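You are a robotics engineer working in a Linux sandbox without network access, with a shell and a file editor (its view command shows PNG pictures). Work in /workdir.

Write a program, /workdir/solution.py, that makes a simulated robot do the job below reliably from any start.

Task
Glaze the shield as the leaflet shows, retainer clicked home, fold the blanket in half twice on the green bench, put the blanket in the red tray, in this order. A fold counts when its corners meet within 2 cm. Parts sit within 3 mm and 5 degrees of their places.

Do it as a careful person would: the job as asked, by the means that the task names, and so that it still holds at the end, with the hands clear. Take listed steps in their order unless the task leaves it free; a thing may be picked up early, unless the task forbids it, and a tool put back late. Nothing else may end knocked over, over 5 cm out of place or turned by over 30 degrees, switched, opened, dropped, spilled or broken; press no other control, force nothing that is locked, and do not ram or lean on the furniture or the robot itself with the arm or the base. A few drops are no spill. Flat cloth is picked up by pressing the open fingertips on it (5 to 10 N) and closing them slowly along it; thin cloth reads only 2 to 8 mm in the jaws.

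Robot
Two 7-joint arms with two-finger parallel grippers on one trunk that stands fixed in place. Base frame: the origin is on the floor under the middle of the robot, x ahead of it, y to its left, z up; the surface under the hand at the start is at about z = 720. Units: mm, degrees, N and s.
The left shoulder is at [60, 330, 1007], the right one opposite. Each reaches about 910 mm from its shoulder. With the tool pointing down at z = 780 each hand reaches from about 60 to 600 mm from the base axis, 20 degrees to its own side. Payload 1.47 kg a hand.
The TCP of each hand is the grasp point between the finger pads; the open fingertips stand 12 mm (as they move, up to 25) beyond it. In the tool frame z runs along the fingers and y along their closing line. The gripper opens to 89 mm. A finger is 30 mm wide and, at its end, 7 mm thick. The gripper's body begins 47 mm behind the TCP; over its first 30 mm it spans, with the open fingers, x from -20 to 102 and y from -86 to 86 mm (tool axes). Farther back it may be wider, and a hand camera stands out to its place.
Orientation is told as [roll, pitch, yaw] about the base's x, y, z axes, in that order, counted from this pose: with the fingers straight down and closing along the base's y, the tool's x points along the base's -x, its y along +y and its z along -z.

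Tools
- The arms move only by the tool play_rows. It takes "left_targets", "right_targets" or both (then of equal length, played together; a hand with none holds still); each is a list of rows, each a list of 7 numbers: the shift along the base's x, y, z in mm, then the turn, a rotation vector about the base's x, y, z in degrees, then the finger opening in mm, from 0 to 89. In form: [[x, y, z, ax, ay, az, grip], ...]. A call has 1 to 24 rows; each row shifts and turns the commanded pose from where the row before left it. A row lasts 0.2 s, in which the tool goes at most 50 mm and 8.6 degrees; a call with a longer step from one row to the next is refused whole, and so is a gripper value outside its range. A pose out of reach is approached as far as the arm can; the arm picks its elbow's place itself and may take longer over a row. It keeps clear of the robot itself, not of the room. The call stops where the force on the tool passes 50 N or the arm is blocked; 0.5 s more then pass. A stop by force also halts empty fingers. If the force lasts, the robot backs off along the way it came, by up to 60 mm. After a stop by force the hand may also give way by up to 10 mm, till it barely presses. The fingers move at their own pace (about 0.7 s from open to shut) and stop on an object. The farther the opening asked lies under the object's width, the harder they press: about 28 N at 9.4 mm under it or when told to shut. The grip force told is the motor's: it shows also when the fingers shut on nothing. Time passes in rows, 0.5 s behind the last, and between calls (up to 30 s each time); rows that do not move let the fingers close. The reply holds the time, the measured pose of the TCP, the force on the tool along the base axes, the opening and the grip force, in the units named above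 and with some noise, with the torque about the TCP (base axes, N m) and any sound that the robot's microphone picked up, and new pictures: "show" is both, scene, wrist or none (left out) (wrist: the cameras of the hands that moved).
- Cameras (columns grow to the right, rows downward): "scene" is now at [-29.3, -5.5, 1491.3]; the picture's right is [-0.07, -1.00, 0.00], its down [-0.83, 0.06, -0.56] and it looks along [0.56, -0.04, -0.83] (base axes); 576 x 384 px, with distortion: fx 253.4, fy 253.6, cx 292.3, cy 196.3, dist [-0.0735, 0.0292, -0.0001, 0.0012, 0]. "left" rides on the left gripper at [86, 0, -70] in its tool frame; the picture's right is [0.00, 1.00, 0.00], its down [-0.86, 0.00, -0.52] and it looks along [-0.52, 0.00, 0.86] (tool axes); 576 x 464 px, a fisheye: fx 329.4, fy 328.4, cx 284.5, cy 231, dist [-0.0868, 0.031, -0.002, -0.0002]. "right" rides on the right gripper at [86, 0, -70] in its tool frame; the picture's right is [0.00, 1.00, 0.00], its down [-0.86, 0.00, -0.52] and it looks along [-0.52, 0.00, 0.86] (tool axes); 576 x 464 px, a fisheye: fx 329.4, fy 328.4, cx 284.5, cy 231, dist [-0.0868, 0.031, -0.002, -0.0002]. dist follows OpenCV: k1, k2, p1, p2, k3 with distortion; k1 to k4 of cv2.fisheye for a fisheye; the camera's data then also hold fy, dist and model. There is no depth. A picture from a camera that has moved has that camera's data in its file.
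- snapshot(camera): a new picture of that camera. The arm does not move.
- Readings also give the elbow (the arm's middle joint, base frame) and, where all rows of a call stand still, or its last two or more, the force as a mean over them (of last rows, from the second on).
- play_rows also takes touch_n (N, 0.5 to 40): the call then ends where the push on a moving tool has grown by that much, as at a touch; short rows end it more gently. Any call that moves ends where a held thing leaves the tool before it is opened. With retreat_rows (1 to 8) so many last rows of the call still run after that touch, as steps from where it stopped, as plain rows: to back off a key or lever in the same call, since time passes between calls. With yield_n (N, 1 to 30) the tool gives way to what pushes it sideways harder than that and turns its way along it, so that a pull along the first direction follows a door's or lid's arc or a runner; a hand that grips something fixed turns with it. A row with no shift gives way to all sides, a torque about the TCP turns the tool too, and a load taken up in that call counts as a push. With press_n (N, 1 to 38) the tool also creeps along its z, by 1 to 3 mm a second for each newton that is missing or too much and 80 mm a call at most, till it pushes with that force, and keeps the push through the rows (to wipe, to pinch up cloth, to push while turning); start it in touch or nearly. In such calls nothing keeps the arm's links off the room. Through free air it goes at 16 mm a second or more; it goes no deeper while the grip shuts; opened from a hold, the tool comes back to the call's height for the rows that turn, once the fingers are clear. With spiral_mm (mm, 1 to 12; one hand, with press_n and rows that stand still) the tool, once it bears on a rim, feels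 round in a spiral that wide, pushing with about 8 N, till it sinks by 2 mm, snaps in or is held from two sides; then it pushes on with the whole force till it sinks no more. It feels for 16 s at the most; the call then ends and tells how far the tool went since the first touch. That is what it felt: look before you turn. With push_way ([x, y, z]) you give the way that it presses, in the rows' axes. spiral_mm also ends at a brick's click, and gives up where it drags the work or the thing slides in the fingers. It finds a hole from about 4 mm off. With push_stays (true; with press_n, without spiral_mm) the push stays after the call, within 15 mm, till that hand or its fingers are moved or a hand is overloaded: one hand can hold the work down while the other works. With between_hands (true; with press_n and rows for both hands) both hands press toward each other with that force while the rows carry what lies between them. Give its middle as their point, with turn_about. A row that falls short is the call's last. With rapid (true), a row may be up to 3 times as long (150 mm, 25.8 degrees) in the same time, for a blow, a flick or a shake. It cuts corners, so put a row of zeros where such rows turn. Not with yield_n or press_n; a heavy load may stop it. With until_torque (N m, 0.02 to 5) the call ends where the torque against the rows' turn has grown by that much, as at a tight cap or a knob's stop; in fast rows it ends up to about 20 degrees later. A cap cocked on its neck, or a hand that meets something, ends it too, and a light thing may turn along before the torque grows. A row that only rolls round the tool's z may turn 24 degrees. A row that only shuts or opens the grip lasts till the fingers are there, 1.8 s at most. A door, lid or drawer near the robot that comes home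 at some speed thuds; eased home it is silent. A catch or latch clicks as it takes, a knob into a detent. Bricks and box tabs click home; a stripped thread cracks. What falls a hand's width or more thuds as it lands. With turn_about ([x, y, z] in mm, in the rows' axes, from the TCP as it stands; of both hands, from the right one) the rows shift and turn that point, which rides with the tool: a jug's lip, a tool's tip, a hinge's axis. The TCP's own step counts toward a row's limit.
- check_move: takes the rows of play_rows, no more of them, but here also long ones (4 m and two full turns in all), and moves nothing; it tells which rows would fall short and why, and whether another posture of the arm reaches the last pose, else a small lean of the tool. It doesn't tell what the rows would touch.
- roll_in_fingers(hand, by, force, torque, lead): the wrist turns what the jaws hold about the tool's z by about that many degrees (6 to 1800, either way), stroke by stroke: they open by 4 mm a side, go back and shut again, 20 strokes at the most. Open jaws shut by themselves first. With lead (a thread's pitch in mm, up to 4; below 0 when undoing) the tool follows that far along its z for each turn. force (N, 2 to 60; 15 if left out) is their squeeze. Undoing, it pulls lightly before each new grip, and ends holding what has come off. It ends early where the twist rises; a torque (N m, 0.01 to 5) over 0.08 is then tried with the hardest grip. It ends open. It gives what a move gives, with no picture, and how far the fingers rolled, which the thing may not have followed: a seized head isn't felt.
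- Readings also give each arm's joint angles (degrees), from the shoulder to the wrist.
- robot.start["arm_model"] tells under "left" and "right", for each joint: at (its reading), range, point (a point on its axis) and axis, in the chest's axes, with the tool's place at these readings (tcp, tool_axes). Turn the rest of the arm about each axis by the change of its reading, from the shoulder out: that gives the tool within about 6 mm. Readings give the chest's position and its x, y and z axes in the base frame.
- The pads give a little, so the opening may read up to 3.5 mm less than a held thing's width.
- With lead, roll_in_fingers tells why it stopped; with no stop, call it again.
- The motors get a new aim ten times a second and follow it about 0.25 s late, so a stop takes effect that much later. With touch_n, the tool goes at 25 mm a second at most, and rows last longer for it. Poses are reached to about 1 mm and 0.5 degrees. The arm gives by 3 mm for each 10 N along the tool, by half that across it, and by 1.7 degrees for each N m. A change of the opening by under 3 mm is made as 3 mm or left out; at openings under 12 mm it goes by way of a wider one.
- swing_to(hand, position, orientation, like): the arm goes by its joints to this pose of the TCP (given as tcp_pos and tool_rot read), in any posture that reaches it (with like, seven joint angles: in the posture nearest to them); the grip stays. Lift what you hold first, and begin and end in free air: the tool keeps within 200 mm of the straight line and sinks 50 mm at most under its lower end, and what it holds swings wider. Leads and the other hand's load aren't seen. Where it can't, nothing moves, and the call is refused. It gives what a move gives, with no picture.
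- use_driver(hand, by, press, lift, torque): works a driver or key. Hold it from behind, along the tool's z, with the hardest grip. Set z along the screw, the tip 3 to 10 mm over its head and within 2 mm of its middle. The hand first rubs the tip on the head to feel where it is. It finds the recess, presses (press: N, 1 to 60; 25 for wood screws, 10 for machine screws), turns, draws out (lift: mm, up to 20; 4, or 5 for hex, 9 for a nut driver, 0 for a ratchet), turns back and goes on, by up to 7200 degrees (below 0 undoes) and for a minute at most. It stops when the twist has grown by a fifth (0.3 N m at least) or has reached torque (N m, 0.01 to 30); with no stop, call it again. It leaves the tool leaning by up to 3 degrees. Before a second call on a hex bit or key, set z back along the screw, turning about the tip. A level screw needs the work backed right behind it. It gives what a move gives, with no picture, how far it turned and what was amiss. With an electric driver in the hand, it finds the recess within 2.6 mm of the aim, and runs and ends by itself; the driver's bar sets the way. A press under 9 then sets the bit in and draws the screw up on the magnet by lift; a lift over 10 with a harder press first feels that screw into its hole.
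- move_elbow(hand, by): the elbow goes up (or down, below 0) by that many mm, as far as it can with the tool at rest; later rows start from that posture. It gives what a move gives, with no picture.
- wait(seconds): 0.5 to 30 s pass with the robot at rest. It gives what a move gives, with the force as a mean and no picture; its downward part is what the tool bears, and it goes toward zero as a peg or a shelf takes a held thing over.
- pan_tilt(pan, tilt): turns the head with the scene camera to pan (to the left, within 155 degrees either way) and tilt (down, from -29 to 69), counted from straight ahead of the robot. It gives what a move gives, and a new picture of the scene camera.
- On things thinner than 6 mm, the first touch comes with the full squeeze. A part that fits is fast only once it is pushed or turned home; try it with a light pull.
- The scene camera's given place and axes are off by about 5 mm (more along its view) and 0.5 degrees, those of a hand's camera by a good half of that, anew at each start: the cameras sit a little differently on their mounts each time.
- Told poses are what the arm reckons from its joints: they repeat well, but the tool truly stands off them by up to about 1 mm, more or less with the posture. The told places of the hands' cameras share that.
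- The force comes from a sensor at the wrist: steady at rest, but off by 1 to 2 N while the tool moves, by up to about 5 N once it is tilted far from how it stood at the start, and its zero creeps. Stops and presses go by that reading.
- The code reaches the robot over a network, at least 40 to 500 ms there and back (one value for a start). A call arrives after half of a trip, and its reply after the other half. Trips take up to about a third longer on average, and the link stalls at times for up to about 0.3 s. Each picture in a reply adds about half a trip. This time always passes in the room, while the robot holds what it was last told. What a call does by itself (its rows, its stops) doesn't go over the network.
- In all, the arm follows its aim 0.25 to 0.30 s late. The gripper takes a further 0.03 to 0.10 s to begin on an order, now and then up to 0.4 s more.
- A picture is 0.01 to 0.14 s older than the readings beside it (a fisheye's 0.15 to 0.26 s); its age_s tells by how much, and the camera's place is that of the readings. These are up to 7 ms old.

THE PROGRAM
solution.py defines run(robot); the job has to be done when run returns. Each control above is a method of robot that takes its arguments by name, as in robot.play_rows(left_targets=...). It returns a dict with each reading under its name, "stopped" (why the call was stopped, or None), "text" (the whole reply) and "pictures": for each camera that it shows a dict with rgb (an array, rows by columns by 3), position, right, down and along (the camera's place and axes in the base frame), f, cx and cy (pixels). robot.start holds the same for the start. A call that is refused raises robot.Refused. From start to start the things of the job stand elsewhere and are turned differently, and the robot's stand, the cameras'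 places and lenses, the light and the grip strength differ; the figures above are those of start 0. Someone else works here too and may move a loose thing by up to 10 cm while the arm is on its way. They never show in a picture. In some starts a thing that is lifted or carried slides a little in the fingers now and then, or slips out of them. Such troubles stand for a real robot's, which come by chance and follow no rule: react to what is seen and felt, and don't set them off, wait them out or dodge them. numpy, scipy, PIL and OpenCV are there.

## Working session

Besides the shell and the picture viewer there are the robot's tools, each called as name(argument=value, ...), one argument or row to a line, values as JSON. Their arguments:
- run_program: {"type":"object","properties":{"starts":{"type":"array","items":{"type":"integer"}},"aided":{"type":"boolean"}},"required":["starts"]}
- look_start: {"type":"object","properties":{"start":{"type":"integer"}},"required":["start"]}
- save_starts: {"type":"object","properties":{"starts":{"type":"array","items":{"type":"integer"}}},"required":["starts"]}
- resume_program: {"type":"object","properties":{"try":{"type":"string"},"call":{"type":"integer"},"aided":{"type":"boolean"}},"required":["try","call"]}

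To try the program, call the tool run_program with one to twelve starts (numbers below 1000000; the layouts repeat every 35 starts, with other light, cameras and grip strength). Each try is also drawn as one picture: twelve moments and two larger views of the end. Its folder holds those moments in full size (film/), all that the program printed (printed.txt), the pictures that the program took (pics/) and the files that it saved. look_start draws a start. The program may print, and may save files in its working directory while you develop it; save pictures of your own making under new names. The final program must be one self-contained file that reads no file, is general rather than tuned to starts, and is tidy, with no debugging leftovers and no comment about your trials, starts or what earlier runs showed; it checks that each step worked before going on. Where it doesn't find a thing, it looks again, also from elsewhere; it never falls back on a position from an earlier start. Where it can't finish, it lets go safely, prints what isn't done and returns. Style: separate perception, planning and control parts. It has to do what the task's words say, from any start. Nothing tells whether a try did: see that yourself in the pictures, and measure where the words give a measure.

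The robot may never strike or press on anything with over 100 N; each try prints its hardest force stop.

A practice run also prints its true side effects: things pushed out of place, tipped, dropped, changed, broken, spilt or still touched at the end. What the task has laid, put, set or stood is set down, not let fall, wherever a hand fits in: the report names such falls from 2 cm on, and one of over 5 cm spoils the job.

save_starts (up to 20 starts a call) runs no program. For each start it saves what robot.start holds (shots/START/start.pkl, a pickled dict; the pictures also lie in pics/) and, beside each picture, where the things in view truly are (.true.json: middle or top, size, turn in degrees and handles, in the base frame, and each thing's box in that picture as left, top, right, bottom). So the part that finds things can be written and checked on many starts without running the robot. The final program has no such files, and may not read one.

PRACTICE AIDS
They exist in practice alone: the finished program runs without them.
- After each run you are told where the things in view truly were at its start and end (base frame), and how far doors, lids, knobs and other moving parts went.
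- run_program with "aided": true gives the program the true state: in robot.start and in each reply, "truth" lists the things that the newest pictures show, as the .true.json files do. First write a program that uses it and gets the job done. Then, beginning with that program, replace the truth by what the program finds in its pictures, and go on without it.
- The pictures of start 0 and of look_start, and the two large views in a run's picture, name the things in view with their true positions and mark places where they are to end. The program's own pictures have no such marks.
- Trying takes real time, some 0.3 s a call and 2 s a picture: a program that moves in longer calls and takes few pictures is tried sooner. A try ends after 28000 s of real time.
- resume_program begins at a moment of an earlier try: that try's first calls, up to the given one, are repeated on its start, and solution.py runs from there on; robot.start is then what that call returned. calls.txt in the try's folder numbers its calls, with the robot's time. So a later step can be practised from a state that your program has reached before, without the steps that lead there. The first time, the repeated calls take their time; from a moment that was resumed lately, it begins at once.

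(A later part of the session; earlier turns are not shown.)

```bash
cd /workdir; ls; ls src my; wc -l src/*.py; cat mk.sh
```

```text
mk.sh
my
pics
runs
shots
solution.py
src
start0
my:
a.png
b.png
cam.py
gv.py
kin.py
mock.py
o.png
s0.png
s1.png
s2.png
segtest.py
sheet.py
starts.txt
t1.py
t2.py
t2b.py
t3.py
t4.py
vt.py

src:
a_head.py
b_cam.py
c_ctl.py
d_outline.py
dev.py
e_parts.py
f_reach.py
g_clplan.py
g_glplan.py
h_hands.py
i_glaze.py
j_fold.py
old
x_gl.py
  112 src/a_head.py
  102 src/b_cam.py
  122 src/c_ctl.py
  153 src/d_outline.py
   46 src/dev.py
  169 src/e_parts.py
   51 src/f_reach.py
  103 src/g_clplan.py
   78 src/g_glplan.py
  123 src/h_hands.py
  276 src/i_glaze.py
  268 src/j_fold.py
   10 src/x_gl.py
 1613 total
#!/bin/bash
# mk.sh experiment : builds a development solution
cd /workdir/src; cat a_head.py b_cam.py e_parts.py d_outline.py f_reach.py g_glplan.py $(ls g_clplan.py 2>/dev/null) h_hands.py i_glaze.py $(ls j_fold.py 2>/dev/null) dev.py $1.py > ../solution.py
cd ..; python3 -c "import ast;ast.parse(open('solution.py').read())" && (python3 -m pyflakes solution.py 2>/dev/null | grep -v "imported but\|redefinition" | head)
```

```bash
cd /workdir; cat src/a_head.py src/b_cam.py src/d_outline.py
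```

```text
import copy
import itertools
from collections import namedtuple

import cv2
import numpy as np
from scipy import ndimage, optimize
from scipy.spatial.transform import Rotation

BENCH_Z = 720.0
HANDS = ("left", "right")
SIDE = {"left": 1, "right": -1}
OTHER = {"left": "right", "right": "left"}


class Trouble(Exception):
    """A step that did not work and cannot be put right."""


def note(*words):
    pass


# ---------------------------------------------------------------- geometry

def unit(v):
    v = np.asarray(v, float)
    return v / max(np.linalg.norm(v), 1e-9)


def heading(v):
    return float(np.degrees(np.arctan2(v[1], v[0])))


def towards(degrees):
    return np.array([np.cos(np.radians(degrees)), np.sin(np.radians(degrees))])


def across(v):
    return np.array([-v[1], v[0]])


def wrap(angle, period=360.0):
    return (angle + period / 2) % period - period / 2


def at(xy, z):
    return np.array([xy[0], xy[1], z], float)


def turn(rotvec):
    return Rotation.from_rotvec(rotvec, degrees=True).as_matrix()


TOOL_DOWN = np.diag([-1.0, 1.0, -1.0])


class Pose(namedtuple("Pose", "p yaw lean")):
    """A TCP place, the turn about the fingers (not wrapped) and the fingers' lean from straight down."""

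    def __new__(cls, p, yaw, lean=(0.0, 0.0)):
        return super().__new__(cls, np.array(p, float), float(yaw), np.array(lean, float))

    @classmethod
    def of(cls, p, axes, near_yaw):
        lean = unit(axes[:2, 2]) * np.degrees(np.arccos(np.clip(-axes[2, 2], -1, 1)))
        yaw = heading((turn([-lean[1], lean[0], 0]) @ axes @ TOOL_DOWN)[:, 0])
        return cls(p, near_yaw + wrap(yaw - near_yaw), lean)

    @property
    def axes(self):
        return turn([self.lean[1], -self.lean[0], 0]) @ turn([0, 0, self.yaw]) @ TOOL_DOWN

    def shifted(self, dx=0.0, dy=0.0, dz=0.0):
        return Pose(self.p + [dx, dy, dz], self.yaw, self.lean)

    def with_z(self, z):
        return Pose(at(self.p, z), self.yaw, self.lean)

    def blend(self, other, share):
        return Pose(*(a + (b - a) * share for a, b in zip(self, other)))



class Box(namedtuple("Box", "centre axes size")):
    """A rigid part: its middle, its axes as columns (along, across, up) and its measures."""

    @classmethod
    def level(cls, centre, yaw, size):
        return cls(np.array(centre, float), turn([0, 0, yaw]), np.array(size, float))

    @property
    def yaw(self):
        return heading(self.axes[:, 0])

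    @property
    def tilt(self):
        return float(np.degrees(np.arccos(np.clip(self.axes[2, 2], -1, 1))))

    def point(self, local):
        return self.centre + np.asarray(local, float) @ self.axes.T

    def local(self, point):
        return (np.asarray(point, float) - self.centre) @ self.axes

    def changed(self, change):
        """Shifted (mm) and turned (degrees) along its own axes."""
        return Box(self.point(change[:3]), self.axes @ turn(change[3:]), self.size)

    def facing(self, yaw):
        """The same box, its long axis counted the way that lies nearer to this yaw."""
        return self if abs(wrap(self.yaw - yaw)) <= 90 else self.changed([0, 0, 0, 0, 0, 180])

# -------------------------------------------------------------- perception

class Grid:
    """A level window on the bench, as a picture whose rows run along `ahead` and columns to its left."""

    def __init__(self, centre, half, step, yaw=0.0):
        self.centre, self.step = np.array(centre[:2], float), step
        self.axes = np.array([towards(yaw), towards(yaw + 90)])
        self.shape = tuple(2 * int(round(h / step)) + 1 for h in np.broadcast_to(half, 2))
        self.middle = (np.array(self.shape) - 1) / 2
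        self.xy = self.place(np.moveaxis(np.indices(self.shape), 0, -1))

    def place(self, cell):
        return self.centre + ((np.asarray(cell, float) - self.middle) * self.step) @ self.axes

    def cell(self, xy):
        return (np.asarray(xy, float)[..., :2] - self.centre) @ self.axes.T / self.step + self.middle

    def points(self, z):
        return np.dstack([self.xy, np.full(self.shape, float(z))])


class View:
    """One picture with its camera model."""

    def __init__(self, picture):
        self.rgb = np.asarray(picture["rgb"], np.float32)
        self.origin = np.array(picture["position"], float)
        u, _, vt = np.linalg.svd(np.array([picture["right"], picture["down"], picture["along"]], float))
        self.axes = u @ vt
        self.focal = np.array([picture["f"], picture.get("fy", picture["f"])], float)
        self.centre = np.array([picture["cx"], picture["cy"]], float)
        self.dist = np.array(picture.get("dist", np.zeros(5)), float)
        self.fisheye = picture.get("model") == "fisheye"

    def remounted(self, mount):
        """The same picture from a camera shifted (mm) and turned (degrees) along its own axes."""
        other = copy.copy(self)
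        other.origin, other.axes = self.origin + mount[:3] @ self.axes, turn(mount[3:]) @ self.axes
        return other

    def project(self, points):
        x, y, z = np.moveaxis((np.asarray(points, float) - self.origin) @ self.axes.T, -1, 0)
        k = self.dist
        if self.fisheye:
            r = np.hypot(x, y) + 1e-9
            t = np.minimum(np.arctan2(r, z), 1.5)
            gain = t * (1 + t ** 2 * (k[0] + t ** 2 * (k[1] + t ** 2 * (k[2] + t ** 2 * k[3])))) / r
            flat = x * gain, y * gain
        else:
            x, y = (np.clip(v / np.maximum(z, 1e-3), -2, 2) for v in (x, y))
            r2 = x * x + y * y
            gain = 1 + r2 * (k[0] + r2 * (k[1] + r2 * k[4]))
            flat = (x * gain + 2 * k[2] * x * y + k[3] * (r2 + 2 * x * x),
                    y * gain + 2 * k[3] * x * y + k[2] * (r2 + 2 * y * y))
        return np.stack(flat, -1) * self.focal + self.centre

    def sample(self, points, image=None):
        """The picture's values at a 2-d array of points; zero outside the picture."""
        uv = self.project(points).astype(np.float32)
        return cv2.remap(self.rgb if image is None else image, uv[..., 0], uv[..., 1], cv2.INTER_LINEAR)

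    def top(self, grid, z, image=None):
        return self.sample(grid.points(z), image)


def hues(rgb, blur=0.8):
    """Log ratios of red to green and of green to blue, and the brightness."""
    soft = cv2.GaussianBlur(rgb, (0, 0), blur) + 3.0
    logs = np.log(soft)
    return logs[..., 0] - logs[..., 1], logs[..., 1] - logs[..., 2], soft.max(-1)


def colour_classes(rgb):
    """Masks of the bench's, the blanket's, the tray's, the mat's and the retainer's colours."""
    rg, gb, bright = hues(rgb)
    lit = bright > 22
    green = lit & (rg < 0.02) & (gb > 0.14) & (gb < 0.6)
    if green.sum() > 0.03 * green.size:
        rg = rg - np.clip(np.median(rg[green]) + 0.13, -0.1, 0.1)
        gb = gb - np.clip(np.median(gb[green]) - 0.31, -0.1, 0.1)
        lit = bright > np.where(rg > 0.2, 0.55, 0.35) * np.median(bright[green])
    yellow = lit & (gb > 0.75) & (rg < 0.42) & (gb > 0.45 + 2.2 * rg)
    red = lit & (rg > 0.75) & (gb < 0.62 * rg)
    mat = lit & (rg > 0.36) & (rg <= 0.75) & (gb < 0.62 * rg)
    cloth = lit & (rg > 0.2) & (rg + gb > 0.56) & ~yellow & ~red & ~mat
    bench = lit & (rg <= 0.2) & (gb - rg > 0.22) & (gb < 0.75)
    return dict(bench=bench, cloth=cloth, red=red, mat=mat, yellow=yellow)


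def disc(radius):
    size = 2 * int(round(radius)) + 1
    return cv2.getStructuringElement(cv2.MORPH_ELLIPSE, (size, size))


def largest_blob(mask):
    labels, count = ndimage.label(mask)
    if not count:
        return mask
    return labels == 1 + np.argmax(np.bincount(labels.ravel())[1:])



Vertex = namedtuple("Vertex", "xy inward angle blunt runs index")
Grip = namedtuple("Grip", "xy inward corner")
Patch = namedtuple("Patch", "centre axis size fill")


class Layout(namedtuple("Layout", "front left right tray")):
    """The bench's front edge, the bounds of the free strip of bench, and where the tray stands."""

    @property
    def middle(self):
        return (self.left + self.right) / 2

    def place(self, depth, aside=0.0):
        return np.array([self.front + depth, self.middle + aside])


def opened(mask, radius):
    return cv2.morphologyEx(mask.astype(np.uint8), cv2.MORPH_OPEN, disc(radius)) > 0


def enclose(grid, mask):
    """The smallest rectangle round a mask: its middle, its longer axis, its measures and how full it is."""
    centre, size, angle = cv2.minAreaRect(grid.xy[mask].astype(np.float32))
    size = np.array(size) + grid.step
    return Patch(np.array(centre), towards(angle + 90 * (size[1] > size[0])), np.sort(size)[::-1],
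                 mask.sum() * grid.step ** 2 / size.prod())


def find_tray(view, z):
    grid = Grid(view.origin[:2] + (150, 0), (400, 700), 3.0)
    red = largest_blob(opened(colour_classes(view.top(grid, z))["red"], 1))
    return grid, red if red.sum() * grid.step ** 2 > 9000 else None


def find_layout(view):
    grid, tray = find_tray(view, BENCH_Z)
    classes = colour_classes(view.top(grid, BENCH_Z))
    bench = opened(classes["bench"], 2)
    columns = np.flatnonzero(bench.sum(0) > 30)
    first = bench.argmax(0)[columns]
    shown = view.top(grid, BENCH_Z).max(-1)[np.maximum(first - 6, 0), columns] > 12
    if tray is None or shown.sum() < 40:
        return None
    front, right = np.percentile(grid.xy[first[shown], 0, 0], 30), np.percentile(grid.xy[tray][:, 1], 99.5)
    near = (grid.xy[..., 0] > front + 15) & (grid.xy[..., 0] < front + 420) & (grid.xy[..., 1] > right + 200)
    blanket = ndimage.binary_dilation(largest_blob(opened(classes["cloth"], 1)), disc(5))
    others = grid.xy[opened(classes["cloth"] | classes["mat"], 1) & near & ~blanket][:, 1]
    left = np.percentile(others, 1) if len(others) > 60 else right + 465
    return Layout(front, np.clip(left, right + 380, right + 520), right, enclose(grid, tray).centre)


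class Outline:
    """The blanket's outline on the bench, with its corners and straight edges."""

    SPACING = 2.0

    def __init__(self, view, grid, layout, z=BENCH_Z + 2):
        self.grid, self.top = grid, view.top(grid, z)
        classes = colour_classes(self.top)
        x, y = np.moveaxis(grid.xy, -1, 0)
        lens_stand = (y > layout.left) & (x < layout.front + 150)
        self.mask = ndimage.binary_fill_holes(largest_blob(opened(classes["cloth"] & ~lens_stand, 2.0 / grid.step)))
        self.area = self.mask.sum() * grid.step ** 2
        self.rim, self.seen, self.vertices = np.zeros((0, 2)), np.zeros(0, bool), []
        if self.area > 300:
            self.centre = grid.xy[self.mask].mean(0)
            self._trace(classes["bench"] | classes["red"] | classes["mat"] | (x < layout.front))
            self._find_vertices()

    def _trace(self, ground):
        contours = cv2.findContours(self.mask.astype(np.uint8), cv2.RETR_EXTERNAL, cv2.CHAIN_APPROX_NONE)[0]
        rim = ndimage.gaussian_filter1d(self.grid.place(max(contours, key=len)[:, 0, ::-1]), 1.0, axis=0, mode="wrap")
        if cv2.contourArea(rim.astype(np.float32), oriented=True) < 0:
            rim = rim[::-1]
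        closed = np.vstack([rim, rim[:1]])
        length = np.r_[0, np.cumsum(np.linalg.norm(np.diff(closed, axis=0), axis=1))]
        marks = np.arange(0, length[-1], self.SPACING)
        self.rim = np.column_stack([np.interp(marks, length, closed[:, k]) for k in (0, 1)])
        gap = ndimage.distance_transform_edt(~ndimage.binary_opening(ground)) * self.grid.step
        self.seen = ndimage.map_coordinates(gap, self.grid.cell(self.rim).T, order=1) < 9

    def stretch(self, index, first, last):
        """Rim points from `first` to `last` mm beyond the rim point `index`."""
        steps = np.linspace(first, last, int(abs(last - first) / self.SPACING) + 1) / self.SPACING
        return self.rim[(index + np.round(steps).astype(int)) % len(self.rim)]

    def run(self, index, way, slack=7.0):
        """How far the rim goes on straight from a rim point."""
        points = self.stretch(index, 0, way * min(420, len(self.rim) * self.SPACING / 2)) - self.rim[index]
        for count in range(8, len(points), 2):
            bow = np.abs(points[:count] @ across(unit(points[count]))).max()
            if bow > slack or not self.seen[(index + way * count) % len(self.rim)]:
                break
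        return float(np.linalg.norm(points[min(count, len(points) - 1) - 2]))

    def _find_vertices(self):
        back, ahead = (np.roll(self.rim, way * 11, 0) - self.rim for way in (1, -1))
        bend = wrap(np.degrees(np.arctan2(ahead[:, 1], ahead[:, 0]) - np.arctan2(-back[:, 1], -back[:, 0])))
        peaks = (bend == ndimage.maximum_filter1d(bend, 25, mode="wrap")) & (bend > 28)
        for index in np.flatnonzero(peaks & (ndimage.uniform_filter1d(self.seen * 1.0, 17, mode="wrap") > 0.8)):
            lines = [fit_line(self.stretch(index, way * 8, way * 44)) for way in (-1, 1)]
            angle = (heading(lines[0][1]) - heading(lines[1][1])) % 360
            meet = cross_lines(*lines) if 30 < angle < 150 else self.rim[index]
            blunt = float(np.linalg.norm(meet - self.rim[index]))
            self.vertices.append(Vertex(meet if blunt < 5 else self.rim[index],
                                        towards(heading(lines[1][1]) + angle / 2), angle, blunt,
                                        (self.run(index, -1), self.run(index, 1)), index))

    @property
    def corners(self):
        return [v for v in self.vertices if 68 < v.angle < 112 and v.blunt < 9]

    @property
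    def patch(self):
        return enclose(self.grid, self.mask)

    def edge_grip(self, index):
        middle, way = fit_line(self.stretch(index, -26, 26))
        return Grip(middle, across(way), False)

    def grip_near(self, grip, scope=50.0):
        """The same place on the rim as this outline shows it, or None."""
        if grip.corner:
            near = [v for v in self.vertices
                    if np.linalg.norm(v.xy - grip.xy) < scope and v.inward @ grip.inward > 0.6 and v.angle < 150]
            if near:
                best = min(near, key=lambda v: np.linalg.norm(v.xy - grip.xy) + 0.5 * v.angle)
                return Grip(best.xy, best.inward, True)
        for index in np.argsort(np.linalg.norm(self.rim - grip.xy, axis=1)):
            if np.linalg.norm(self.rim[index] - grip.xy) > scope:
                break
            if self.seen[index] and self.edge_grip(index).inward @ grip.inward > 0.5:
                return self.edge_grip(index)
        return None

    def between(self, a, b):
        """The rim from vertex a to vertex b, going round to the left."""
        return self.stretch(a.index, 0, (b.index - a.index) % len(self.rim) * self.SPACING)


def fit_line(points):
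    """A point of the best line, and its direction from the first point to the last."""
    middle = points.mean(0)
    way = np.linalg.svd(points - middle, full_matrices=False)[2][0]
    return middle, way if way @ (points[-1] - points[0]) >= 0 else -way


def cross_lines(first, second):
    (p, u), (q, v) = first, second
    return p + u * ((q - p) @ across(v)) / (u @ across(v))
```

```bash
cd /workdir; cat src/f_reach.py src/g_clplan.py src/h_hands.py
```

```text
# ---------------------------------------------------------------- planning

def shoulder(hand):
    return np.array([60.0, 330.0 * SIDE[hand], 1007.0])


def bearing(hand, p):
    return heading(np.asarray(p[:2]) - shoulder(hand)[:2])


def within_reach(hand, pose):
    """Whether the wrist stays near enough to the shoulder to leave the elbow some bend."""
    way = pose.axes[:, 2]
    out = pose.p - 247 * way - shoulder(hand)
    return np.hypot(out @ way, np.linalg.norm(np.cross(out, way)) - 76) < 636


def tip_reach(opening):
    """How far the fingertips stand beyond the TCP."""
    return float(np.interp(opening, [0, 15, 30, 50, 70, 89], [24.3, 24.8, 24.7, 22.6, 18.6, 12.0]))


def reaching(hand, tips, yaw, lean=(0.0, 0.0), way=None, opening=0.0):
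    """The pose with the fingertips at this place, leaning along `way` as much more as the arm's reach asks."""
    way = towards(bearing(hand, tips)) if way is None else way
    for extra in range(0, 62, 2):
        pose = Pose(tips, yaw, np.array(lean) + extra * way)
        pose = pose.shifted(*(-tip_reach(opening) * pose.axes[:, 2]))
        if within_reach(hand, pose):
            break
    return pose


def middle_yaw(hand, p):
    """The yaw at which the last joint stands in the middle of its range."""
    return bearing(hand, p) + 180 * SIDE[hand]


def workable_yaw(hand, p, yaw, near, period=180.0, room=155.0):
    """Of the yaws that grip alike, the nearest one that the last joint can reach."""
    middle = middle_yaw(hand, p)
    options = middle + wrap(yaw - middle, period) + period * np.arange(-2, 3)
    return float(min(options, key=lambda v: abs(v - near) + 100 * max(0, abs(v - middle) - room)))


def looking_at(hand, target, height, yaw, aside=0.0, slant=0.4):
    """The pose, `height` above a point, from which the hand's camera sees it well clear of the fingers."""
    place = target[:2] + towards(yaw) * (86 - slant * (height + 70)) + towards(yaw + 90) * aside
    return reaching(hand, at(place, target[2] + height - tip_reach(0)), yaw)


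BLANKET = 360.0
PINCH_DEPTH = 32.0
PINCH_OPENING = 45.0
HELD_INSIDE = 38.0
FREE_DEPTH = 430.0

Hold = namedtuple("Hold", "grips yaws hang_yaws whole_edge")


def pinch_pose(hand, grip, yaw, depth=PINCH_DEPTH, opening=PINCH_OPENING):
    """The open fingertips on the cloth. Far out the tool leans, but only about its closing line."""
    place = grip.xy + depth * grip.inward
    way = across(grip.inward) * np.sign(across(grip.inward) @ towards(bearing(hand, place)))
    pose = reaching(hand, at(place, BENCH_Z), yaw, way=way, opening=opening)
    lean = np.linalg.norm(pose.lean)
    return pose.shifted(*(way * min(2 * lean, 10)), FINGER_HALF * np.sin(np.radians(lean)))


def grip_cost(hand, grip, layout):
    """How awkward this grip is for this hand."""
    pose = pinch_pose(hand, grip, heading(grip.inward) + 90)
    outer = grip.xy + (PINCH_DEPTH - 55) * grip.inward
    crowded = max(0, layout.right - outer[1]) * (outer[0] > layout.tray[0] - 160) + max(0, grip.xy[1] - layout.left)
    off_bench = max(0, layout.front + 2 - grip.xy[0]) + max(0, pose.p[0] + 70 - layout.front - FREE_DEPTH)
    lean = np.linalg.norm(pose.lean)
    return 4 * lean + 1000 * (lean > 30) + 6 * crowded + 10 * off_bench


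def pinch_yaw(hand, grip, near):
    return workable_yaw(hand, grip.xy, heading(grip.inward) + 90, near, room=165)


def plan_hold(grips, whole_edge):
    """The yaws for pinching and for hanging the cloth between the hands, and whether it lies beyond them."""
    line = unit(grips["left"].xy - grips["right"].xy)
    body = across(line) * np.sign(across(line) @ (grips["left"].inward + grips["right"].inward))
    turns = {hand: wrap(90 - heading(line)) + wrap(heading(body) - heading(grips[hand].inward)) for hand in HANDS}
    yaws = {hand: pinch_yaw(hand, grips[hand], 90 * SIDE[hand] - turns[hand]) for hand in HANDS}
    return Hold(grips, yaws, {hand: yaws[hand] + turns[hand] for hand in HANDS},
                whole_edge and body @ across(line) < 0)


def edge_pairs(outline):
    """Pairs of grips on one straight edge, with their worth: corner to corner, or from a corner far along it."""
    for a, b in itertools.permutations(outline.corners, 2):
        rim, length = outline.between(a, b) - a.xy, np.linalg.norm(b.xy - a.xy)
        if abs(length - BLANKET + 5) < 28 and np.abs(rim @ across(unit(b.xy - a.xy))).max() < 20:
            yield 320, (Grip(a.xy, a.inward, True), Grip(b.xy, b.inward, True)), True
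    for corner, way in itertools.product(outline.corners, (-1, 1)):
        for length in np.arange(min(corner.runs[way > 0] - 22, BLANKET - 35), 195, -35):
            other = outline.edge_grip(corner.index + way * int(length / outline.SPACING))
            worth = 0.6 * length - abs(corner.angle - 90) - 3 * corner.blunt + 0.1 * min(corner.runs[way < 0], 200)
            yield worth, (Grip(corner.xy, corner.inward, True), other), False


def choose_hold(outline, layout, dice):
    """The best two places on one edge, or None. Corners that trailed last lie nearest and are the truest."""
    best, most = None, 40.0
    for worth, pair, whole_edge in edge_pairs(outline):
        worth += dice() - 0.25 * (pair[0].xy[0] + pair[whole_edge].xy[0] - 2 * layout.front) / 2
        for grips in (dict(zip(HANDS, pair)), dict(zip(HANDS, pair[::-1]))):
            twist = abs(wrap(90 - heading(grips["left"].xy - grips["right"].xy)))
            hold = plan_hold(grips, whole_edge)
            merit = worth + 30 * hold.whole_edge - 0.1 * twist - sum(grip_cost(h, grips[h], layout) for h in HANDS)
            if twist < 112 and merit > most:
                best, most = hold, merit
    return best


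def tip_grips(outline):
    """Places to take a heap by, with their worth: the sharper the better."""
    for vertex in outline.vertices:
        yield 150 - max(vertex.angle, 75) - 2 * min(vertex.blunt, 15), Grip(vertex.xy, vertex.inward, True)
    for index in np.flatnonzero(outline.seen)[::15]:
        yield -70, outline.edge_grip(index)


def choose_tip(outline, layout, dice):
    options = [(worth + dice() - grip_cost(hand, grip, layout) + 0.05 * SIDE[hand] * (grip.xy - outline.centre)[1],
                hand, grip) for worth, grip in tip_grips(outline) for hand in HANDS]
    return max(options, key=lambda option: option[0])[1:] if options else None


def choose_far_tip(hand, outline, layout, other):
    options = [(0.3 * worth + np.linalg.norm(grip.xy - other[:2]) - grip_cost(hand, grip, layout), grip)
               for worth, grip in tip_grips(outline) if np.linalg.norm(grip.xy - other[:2]) > 200]
    return max(options, key=lambda option: option[0])[1] if options else None


def pair_poses(centre, height, span, yaws, inward=0.0, angle=90.0):
    """Both hands' poses with their fingertips `span` apart and leaning towards each other."""
    return {hand: reaching(hand, at(centre + SIDE[hand] * towards(angle) * span / 2, BENCH_Z + height), yaws[hand],
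                           -SIDE[hand] * towards(angle) * inward) for hand in HANDS}


def is_folded(outline, length):
    """Whether the outline is that of the blanket folded to this length and half its width."""
    if outline.area < 300:
        return False
    patch = outline.patch
    return np.abs(patch.size - (length, BLANKET / 2)).max() < 22 and patch.fill > 0.86


# ----------------------------------------------------------------- control

class Hands:
    """Moves the arms by absolute poses and keeps the newest readings."""

    def __init__(self, robot):
        self.robot, self.reply = robot, robot.start
        self.grip = {hand: float(np.clip(self.width(hand), 0, 89)) for hand in HANDS}
        self.mounts, self.sounds = {}, []

    def width(self, hand):
        return float(self.reply[hand + "_grip_width"])

    def force(self, hand):
        return np.array(self.reply[hand + "_force"], float)

    def pose(self, hand):
        p = np.array(self.reply[hand + "_tcp_pos"], float)
        axes = Rotation.from_euler("xyz", self.reply[hand + "_tool_rot"], degrees=True).as_matrix() @ TOOL_DOWN
        return Pose.of(p, axes, middle_yaw(hand, p) + SIDE[hand] * self.reply[hand + "_joint angles"][6])

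    def play(self, rows, **options):
        self.reply = self.robot.play_rows(**{hand + "_targets": [[float(v) for v in row] for row in rows[hand]]
                                             for hand in rows}, **options)
        for hand in rows:
            self.grip[hand] = float(rows[hand][-1][6])
        if self.reply.get("heard"):
            self.sounds.append(str(self.reply["heard"]))
        return self.reply["stopped"]

    def follow(self, ways, step=45.0, twist=8.4, grips=None, rest=0, show=None, **options):
        """Takes the hands together through their lists of poses; returns why it stopped, if it did."""
        grips = {**self.grip, **(grips or {})}
        now = {hand: self.pose(hand) for hand in ways}
        rows = {hand: [] for hand in ways}
        for goals in zip(*ways.values()):
            goals = dict(zip(ways, goals))
            count = int(np.ceil(max(max(np.linalg.norm(goals[h].p - now[h].p) / step,
                                        np.hypot(goals[h].yaw - now[h].yaw,
                                                 np.linalg.norm(goals[h].lean - now[h].lean)) / twist,
                                        0.5) for h in ways)))
            while True:
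                leg = {h: self._rows(now[h], goals[h], count, grips[h]) for h in ways}
                if max(np.linalg.norm(row[3:6]) for h in ways for row in leg[h]) <= twist + 0.1:
                    break
                count += 1
            for hand in ways:
                rows[hand] += leg[hand]
            now = goals
        for hand in ways:
            rows[hand] += [[0] * 6 + [grips[hand]]] * rest
        for first in range(0, len(rows[hand]), 24):
            if show and first + 24 >= len(rows[hand]):
                options["show"] = show
            stopped = self.play({h: rows[h][first:first + 24] for h in ways}, **options)
            if stopped:
                return stopped
        return None

    @staticmethod
    def _rows(start, goal, count, grip):
        poses = [start.blend(goal, k / count) for k in range(count + 1)]
        return [[*(b.p - a.p), *Rotation.from_matrix(b.axes @ a.axes.T).as_rotvec(degrees=True), grip]
                for a, b in zip(poses, poses[1:])]

    def go(self, hand, *poses, grip=None, **options):
        return self.follow({hand: poses}, grips=None if grip is None else {hand: grip}, **options)

    def hurry(self, hand, *poses, **options):
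        """A quicker move for an empty hand in free air."""
        return self.go(hand, *poses, step=75.0, twist=20.0, rapid=True, **options)

    def swing(self, hand, pose):
        """Goes to a pose with the elbow up and the last joint on the side that the pose's yaw asks for."""
        like = [-SIDE[hand] * bearing(hand, pose.p), 10, 0, 110, 0, 60,
                SIDE[hand] * (pose.yaw - middle_yaw(hand, pose.p))]
        angles = Rotation.from_matrix(pose.axes @ TOOL_DOWN).as_euler("xyz", degrees=True)
        self.reply = self.robot.swing_to(hand=hand, position=[float(v) for v in pose.p],
                                         orientation=[float(v) for v in angles], like=[float(v) for v in like])

    def travel(self, hand, pose, grip=None):
        """A long move of an empty hand, which also brings an elbow that has wandered back up."""
        if abs(self.reply[hand + "_joint angles"][2]) > 35:
            try:
                self.swing(hand, pose)
            except self.robot.Refused:
                pass
        self.hurry(hand, pose, grip=grip)

    def tips(self, hand):
        pose = self.pose(hand)
        return pose.p + tip_reach(self.width(hand)) * pose.axes[:, 2]

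    def set_grip(self, grips, rate=100.0, rest=1, **options):
        count = int(np.ceil(max(abs(grips[h] - self.grip[h]) for h in grips) / rate)) or 1
        return self.play({h: [[0] * 6 + [g] for g in [*np.linspace(self.grip[h], grips[h], count + 1)[1:]]
                              + [grips[h]] * rest] for h in grips}, **options)

    def rest(self, hand, rows=2, **options):
        return self.play({hand: [[0] * 6 + [self.grip[hand]]] * rows}, **options)

    def view(self, hand):
        """The picture of the hand's camera, placed by the tool's pose and the camera's mount."""
        if hand not in self.reply.get("pictures", {}):
            self.rest(hand, show="wrist")
        view, pose = View(self.reply["pictures"][hand]), self.pose(hand)
        offset, axes = self.mounts.setdefault(hand, ((view.origin - pose.p) @ pose.axes, view.axes @ pose.axes))
        view.origin, view.axes = pose.p + pose.axes @ offset, axes @ pose.axes.T
        return view

    def remount(self, hand, change):
        offset, axes = self.mounts[hand]
        self.mounts[hand] = offset + change[:3] @ axes, turn(change[3:]) @ axes

    def look_from(self, hand, *poses, grip=None):
        """Takes an empty hand there and looks."""
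        self.hurry(hand, *poses, grip=grip, rest=3, show="wrist")
        return self.view(hand)

    def scene(self):
        return View(self.robot.snapshot(camera="scene")["pictures"]["scene"])
```

```bash
cd /workdir; cat src/j_fold.py src/dev.py src/x_gl.py
```

```text
class Folder:
    """Spreads the blanket, folds it twice and lays it in the tray."""

    def __init__(self, hands):
        self.hands, self.layout = hands, None
        self.random = np.random.default_rng(0)

    def holding(self, *hands):
        return all(0.7 < self.hands.width(hand) < 25 for hand in hands or HANDS)

    def overview(self, place):
        """A picture from high above the bench, by the right hand's camera."""
        self.hands.travel("right", Pose(at(np.add(place, (86, 0)), BENCH_Z + 480), -2), grip=PINCH_OPENING)
        self.hands.rest("right", show="wrist")
        return self.hands.view("right")

    def find_layout(self):
        for place in ((290, 0), (240, -200), (240, 150)):
            self.layout = find_layout(self.overview(place))
            if self.layout is not None:
                self.park("left")
                self.layout = find_layout(self.overview(self.layout.place(10))) or self.layout
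                note("layout", self.layout)
                return
        raise Trouble("the bench's edge and the tray were not found")

    def park(self, hand):
        self.hands.travel(hand, Pose(at(self.layout.place(110, 340 * SIDE[hand]), BENCH_Z + 230), 90 * SIDE[hand]),
                          grip=PINCH_OPENING)

    def survey(self):
        self.park("left")
        for aside in (0, -200, 200):
            view = self.overview(self.layout.place(10, aside))
            outline = Outline(view, Grid(self.layout.place(230, aside), (290, 380), 1.5), self.layout)
            if outline.area > 8000:
                return outline
        raise Trouble("the blanket was not found")

    def look_at(self, hand, place, yaw, height=150.0, half=110.0):
        view = self.hands.look_from(hand, looking_at(hand, at(place, BENCH_Z), height, yaw, slant=0.25),
                                    grip=PINCH_OPENING)
        return Outline(view, Grid(place, half, half / 110), self.layout)

    def together(self, *steps, **options):
        """Takes both hands through these pairs of poses; tells whether both still hold the blanket."""
        stopped = self.hands.follow({hand: [step[hand] for step in steps] for hand in HANDS}, **options)
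        note("together", stopped and stopped[:70], [self.hands.width(h) for h in HANDS])
        return self.holding()

    def pinch(self, hand, grip, yaw, tries=3):
        """Looks at a place on the rim and pinches it up; returns the grip as it was found, or None."""
        for attempt in range(tries):
            grip = self.look_at(hand, grip.xy + 8 * grip.inward, yaw).grip_near(grip)
            if grip is None:
                break
            yaw += wrap(heading(grip.inward) + 90 - yaw, 180)
            if self.close_on(hand, pinch_pose(hand, grip, yaw, PINCH_DEPTH + 4 * attempt)):
                return grip
        return None

    def close_on(self, hand, pose, opening=PINCH_OPENING, press=7):
        """Presses the open fingertips on the cloth and closes them slowly along it."""
        hands = self.hands
        hands.go(hand, pose.shifted(dz=70), pose.shifted(dz=16), grip=opening, step=35)
        if np.linalg.norm(hands.pose(hand).p - pose.shifted(dz=16).p) < 12:
            hands.go(hand, pose.shifted(dz=-6), step=5, touch_n=3)
            widths = [*np.linspace(opening, 0, 8)[1:], 0, 0]
            hands.play({hand: [[0, 0, 0.01, 0, 0, 0, width] for width in widths]}, press_n=press,
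                       **({"push_way": [0, 0, -1]} if np.linalg.norm(pose.lean) > 5 else {}))
            hands.go(hand, hands.pose(hand).shifted(dz=28), step=15)
        note("pinch", hand, pose.p, pose.lean, hands.width(hand))
        if not self.holding(hand):
            self.let_go(hand)
        return self.holding(hand)

    def let_go(self, *hands):
        self.hands.set_grip({hand: PINCH_OPENING for hand in hands}, rate=15)
        poses = {hand: self.hands.pose(hand) for hand in hands}
        self.hands.follow({hand: [reaching(hand, at(self.hands.tips(hand), max(pose.p[2] + 20, BENCH_Z + 130)), pose.yaw)]
                           for hand, pose in poses.items()})

    def set_down(self):
        """Lays whatever the hands hold on the bench and lets it go."""
        for hand in HANDS:
            if not self.holding(hand):
                self.let_go(hand)
                self.park(hand)
        held = [hand for hand in HANDS if self.holding(hand)]
        for hand in held:
            yaw, height = self.hands.pose(hand).yaw, self.hands.tips(hand)[2]
            aside = 120 * SIDE[hand]
            self.hands.go(hand, reaching(hand, at(self.layout.place(200, aside * (len(held) - 1)), height), yaw))
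        if held:
            self.hands.follow({hand: [reaching(hand, at(self.layout.place(300, 120 * SIDE[hand]), BENCH_Z + 40),
                                               self.hands.pose(hand).yaw)] for hand in held})
            self.let_go(*held)

    def take_edge(self, hold):
        """Pinches two places on one edge; returns the hands' yaws for hanging it, or None."""
        hands, yaws = self.hands, {}
        for hand in ("right", "left"):
            if self.pinch(hand, hold.grips[hand], hold.yaws[hand]) is None:
                return None
            yaws[hand] = hold.hang_yaws[hand]
            if hand == "right":
                way = unit(hold.grips["left"].xy - hold.grips["right"].xy)
                hands.go(hand, reaching(hand, hands.tips(hand) + at(12 * way, 5), hands.pose(hand).yaw, 15 * way))
        return yaws

    def take_ends(self, outline, dice):
        """Lifts a heap by one tip, draws it out and pinches the end that trails."""
        hands, choice = self.hands, choose_tip(outline, self.layout, dice)
        if choice is None:
            return None
        first, grip = choice
        second, side = OTHER[first], SIDE[first]
        self.park(second)
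        if self.pinch(first, grip, pinch_yaw(first, grip, 90 * side)) is None:
            return None
        way = [(self.layout.place(200, -90 * side), 230), (self.layout.place(190, -140 * side), 420),
               (self.layout.place(190, 190 * side), 140)]
        hands.go(first, *(reaching(first, at(place, BENCH_Z + height), 90 * side) for place, height in way))
        if not self.holding(first):
            return None
        outline = self.look_at(second, self.layout.place(190, -90 * side), -90 * side, 240, 200)
        grip = choose_far_tip(second, outline, self.layout, hands.tips(first))
        if grip is None or self.pinch(second, grip, pinch_yaw(second, grip, -90 * side)) is None:
            return None
        return {hand: 90 * SIDE[hand] for hand in HANDS}

    def hang(self, yaws, reach):
        """Lifts the blanket clear of the bench and draws it taut; returns the hands' distance, or None."""
        hands, goal = self.hands, self.layout.place(130)
        tips = {hand: hands.tips(hand) for hand in HANDS}
        line, centre = (tips["left"] - tips["right"])[:2], (tips["left"] + tips["right"])[:2] / 2
        span, start = max(np.linalg.norm(line) - 8, 170), {hand: hands.pose(hand).yaw for hand in HANDS}
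        steps = [pair_poses(centre + share * (goal - centre), height, span,
                            {hand: start[hand] + share * (yaws[hand] - start[hand]) for hand in HANDS},
                            15 + 15 * share, heading(line) + share * wrap(90 - heading(line)))
                 for share, height in ((0.15, 150), (0.55, 290), (1.0, 390))]
        if not (self.together(*steps) and self.together(pair_poses(goal, 390, min(span + reach, 440), yaws, 30),
                                                         step=5, touch_n=3)):
            return None
        span = np.linalg.norm(hands.tips("left") - hands.tips("right"))
        note("stretched", span, hands.force("left"), hands.force("right"))
        return span - 6

    def draw_over_edge(self, yaws, span):
        """Lets the blanket hang in front of the bench and draws it up over the edge, which smooths it."""
        way = ((-55, 390), (-55, 240), (60, 180), (300, 120))
        return self.together(*(pair_poses(self.layout.place(depth), height, span, yaws, 30) for depth, height in way))

    def lay_flat(self, yaws, span):
        if self.together(pair_poses(self.layout.place(300), 90, span, yaws, 20),
                         pair_poses(self.layout.place(348), 18, span, yaws, 10)):
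            self.let_go(*HANDS)

    def fold_back(self, yaws, span):
        """Brings the held edge back over the trailing one and sets corner on corner."""
        hands = self.hands
        turned = {hand: yaws[hand] - 45 * SIDE[hand] for hand in HANDS}
        if not self.together(pair_poses(self.layout.place(215), 115, span, yaws, 20),
                             pair_poses(self.layout.place(105), 65, span, turned), step=35, rest=3, show="wrist"):
            return False
        corners = {}
        for hand in HANDS:
            expected = self.layout.place(40, SIDE[hand] * BLANKET / 2)
            outline = Outline(hands.view(hand), Grid(expected, 100, 1.0), self.layout)
            near = [v.xy for v in outline.corners
                    if np.linalg.norm(v.xy - expected) < 50 and v.inward @ towards(-45 * SIDE[hand]) > 0.9]
            note("target", hand, expected, [(v.xy, round(v.angle), round(v.blunt)) for v in outline.vertices])
            if near:
                corners[hand] = near[0]
        if len(corners) < 2 or abs(np.linalg.norm(corners["left"] - corners["right"]) - BLANKET) > 22:
            return False
        line = corners["left"] - corners["right"]
        centre = (corners["left"] + corners["right"]) / 2 - HELD_INSIDE * across(unit(line))
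        turned = {hand: turned[hand] + heading(line) - 90 for hand in HANDS}
        span = min(span + 4, np.linalg.norm(line) - 2 * HELD_INSIDE)
        self.together(*(pair_poses(centre, height, span, turned, 0, heading(line)) for height in (35, 9)), step=15)
        self.let_go(*HANDS)
        return True

    def first_fold(self):
        """Spreads the blanket, a little more each time, till a whole edge can be folded over."""
        folded = False
        for turn in range(self.TURNS):
            outline = self.survey()
            self.spy("survey", outline)
            if folded and is_folded(outline, BLANKET):
                return outline

            def dice():
                return self.random.uniform(0, 12 * turn)

            hold, folded = choose_hold(outline, self.layout, dice), False
            self.spy("hold", outline, hold)
            yaws = self.take_ends(outline, dice) if hold is None else self.take_edge(hold)
            span = yaws and self.hang(yaws, 130 if hold is None else 60)
            if span and self.draw_over_edge(yaws, span):
                folded = hold is not None and hold.whole_edge and self.fold_back(yaws, span)
                if not folded and self.holding():
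                    self.lay_flat(yaws, span)
            if min(self.hands.grip.values()) < PINCH_OPENING:
                self.set_down()
        raise Trouble("the blanket could not be spread and folded")

    TURNS = 12

    def spy(self, *a):
        pass

    def second_fold(self, outline, along=70.0, depth=PINCH_DEPTH, opening=PINCH_OPENING, press=7, scoop=0.0):
        """Folds the strip's right end over onto its left end."""
        hands, patch = self.hands, outline.patch
        axis = patch.axis * np.sign(patch.axis[1])
        back = -across(axis)
        ends = {hand: Grip(patch.centre + SIDE[hand] * axis * patch.size[0] / 2 + back * (along - patch.size[1] / 2),
                           -SIDE[hand] * axis, False) for hand in HANDS}
        yaw = pinch_yaw("right", ends["right"], -180)
        grip = self.look_at("right", ends["right"].xy, yaw).grip_near(ends["right"], 25)
        if grip is None:
            return False
        grip = grip._replace(inward=axis)
        pose = pinch_pose("right", grip, yaw, depth, opening)
        pose = reaching("right", at(grip.xy + depth * axis, BENCH_Z), yaw, scoop * axis, opening=opening) if scoop else pose
        if not self.close_on("right", pose, opening, press):
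            return False
        self.spy("pinched", outline)
        end = self.look_at("left", ends["left"].xy, 180).grip_near(ends["left"], 40) or ends["left"]
        self.park("left")
        inside = depth + opening / 2 - 2
        goal, radius = end.xy - inside * axis, BLANKET / 2 - inside
        way = ((1.55, 0.55), (1.0, 0.85), (0.35, 0.55), (0.05, 0.3))
        hands.go("right", *(reaching("right", at(goal - axis * radius * back, BENCH_Z + radius * up), yaw)
                            for back, up in way), reaching("right", at(goal, BENCH_Z + 13), yaw), step=25)
        self.spy("over", outline)
        self.let_go("right")
        return True

    def stow(self, outline, depth=18.0, opening=60.0, press=7, scoop=0.0):
        """Takes the folded blanket by its spine and lays it in the tray."""
        hands, patch = self.hands, outline.patch
        grid, red = find_tray(hands.look_from("right", looking_at("right", at(self.layout.tray, BENCH_Z), 380, -90, slant=0.2)),
                              BENCH_Z + 35)
        tray = enclose(grid, red)
        note("tray", tray)
        axis = towards(90 + wrap(heading(patch.axis), 90))
        spine = Grip(patch.centre - axis * patch.size.mean() / 2, axis, False)
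        yaw = pinch_yaw("right", spine, -180)
        grip = self.look_at("right", spine.xy, yaw).grip_near(spine, 30)
        if grip is None:
            return False
        pose = reaching("right", at(grip.xy + depth * axis, BENCH_Z), yaw, scoop * axis, opening=opening)
        if not self.close_on("right", pose, opening, press):
            return False
        way = towards(90 + wrap(heading(tray.axis), 90))
        yaw += heading(way) - heading(axis)
        hands.go("right", reaching("right", at(grip.xy + 70 * axis, BENCH_Z + 150), yaw),
                 reaching("right", at(grip.xy + 70 * axis, BENCH_Z + 240), yaw), step=30)
        self.spy("lifted", outline)
        hands.go("right", *(reaching("right", at(tray.centre + way * aside, BENCH_Z + height), yaw, -lean * way)
                            for aside, height, lean in ((110, 240, 0), (95, 185, 0), (-60, 50, 15), (-75, 22, 20))), step=30)
        self.let_go("right")
        return True

# ---- development aids
import os, time, traceback, pickle
np.set_printoptions(precision=1, suppress=True, linewidth=220)
T0 = time.time()
try: START = int(os.getcwd().split('start')[-1].split('_')[0])
except Exception: START = -1
def note(*a):
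    with open('log.txt', 'a') as f: print(*[('%.2f' % v if isinstance(v, (float, np.floating)) else v) for v in a], file=f)
class Spy:
    def __init__(s, robot): s._r = robot; s.start = robot.start; s.Refused = robot.Refused; s.n = 0; s.truth = robot.start.get('truth', []); s.t = robot.start['time_s']; s.seen = {}; s.keep(s.truth); s.nv = 0
    def keep(s, tr):
        for n in {t['name'] for t in tr}: s.seen[n] = [t for t in tr if t['name'] == n]
    def __getattr__(s, name):
        def call(**k):
            t0 = time.time(); r = getattr(s._r, name)(**k); s.n += 1
            if 'truth' in r: s.truth = r['truth']; s.keep(s.truth)
            hs = [h for h in HANDS if h + '_targets' in k or k.get('hand') == h]
            line = '#%d %s %s t=%s w=%.0f(+%.0f)' % (s.n, name, {a: b for a, b in k.items() if not a.endswith('targets') and a not in ('position', 'orientation', 'like')}, r.get('time_s'), time.time() - T0, time.time() - t0)
            for h in hs:
                if h + '_tcp_pos' in r:
                    line += '\n    %s n=%d p%s r%s F%s w%s/%s q%s' % (h[0], len(k.get(h + '_targets', [])), r[h + '_tcp_pos'], r[h + '_tool_rot'], r[h + '_force'], r[h + '_grip_width'], r[h + '_gripper_force'], np.round(r[h + '_joint angles']).astype(int))
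            if r.get('stopped'): line += '\n    STOP ' + r['stopped'][:200]
            extra = [l for l in r.get('text', '').split('\n') if l and not l.startswith(('left_', 'right_', 'chest', 'head', 'time_s', 'left joints', 'right joints', 'stopped'))]
            if extra: line += '\n    TEXT ' + ' | '.join(extra)[:400]
            for t in r.get('truth', []):
                if t['name'] == 'blanket' and getattr(s, 'cl', None) != t['own_corners']:
                    s.cl = t['own_corners']; line += '\n    cloth %s %s %s' % (np.array(t['own_corners']).astype(int).tolist(), t['lies_open'], t['top_z'])
            with open('calls.log', 'a') as f: print(line, file=f)
            for c, p in r.get('pictures', {}).items():
                s.nv += 1
                d = {a: (np.asarray(b).tolist()) for a, b in p.items() if a != 'rgb'}
                d['truth'] = r.get('truth'); d['reading'] = {a: b for a, b in r.items() if a.startswith(('left_', 'right_'))}
                os.makedirs('v', exist_ok=True)
                import json; json.dump(d, open('v/%03d_%s.json' % (s.n, c), 'w')); cv2.imwrite('v/%03d_%s.png' % (s.n, c), np.asarray(p['rgb'])[..., ::-1])
            return r
        return call
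    def get(s, name): return s.seen.get(name, [])
    def corners(s): return np.array(s.get('blanket')[0]['own_corners'])
    def shield(s):
        t = s.get('blanket tray')[0]['top']; return np.array([t[0] + 96, t[1] + 725.])
def guarded(fn):
    def run(robot):
        try: fn(Spy(robot))
        except BaseException: note('CRASH', traceback.format_exc())
    return run

def parts(robot): return [(u['name'][:6], u['centre'], u['yaw'], u['tilt']) for n in ('cover lens', 'filter lens', 'lens retainer', 'hand shield') for u in robot.get(n)]
def experiment(robot):
    H = Hands(robot); note('S', robot.shield())
    H.swing('right', Pose([380, -400, 1100], -90)); H.swing('left', Pose([480, 330, 1100], 180))
    G = Glazier(H)
    try: G.glaze()
    finally:
        G.look_at(G.pocket.centre, 100, 90); note('END', parts(robot), H.reply['time_s'])
run = guarded(experiment)
```

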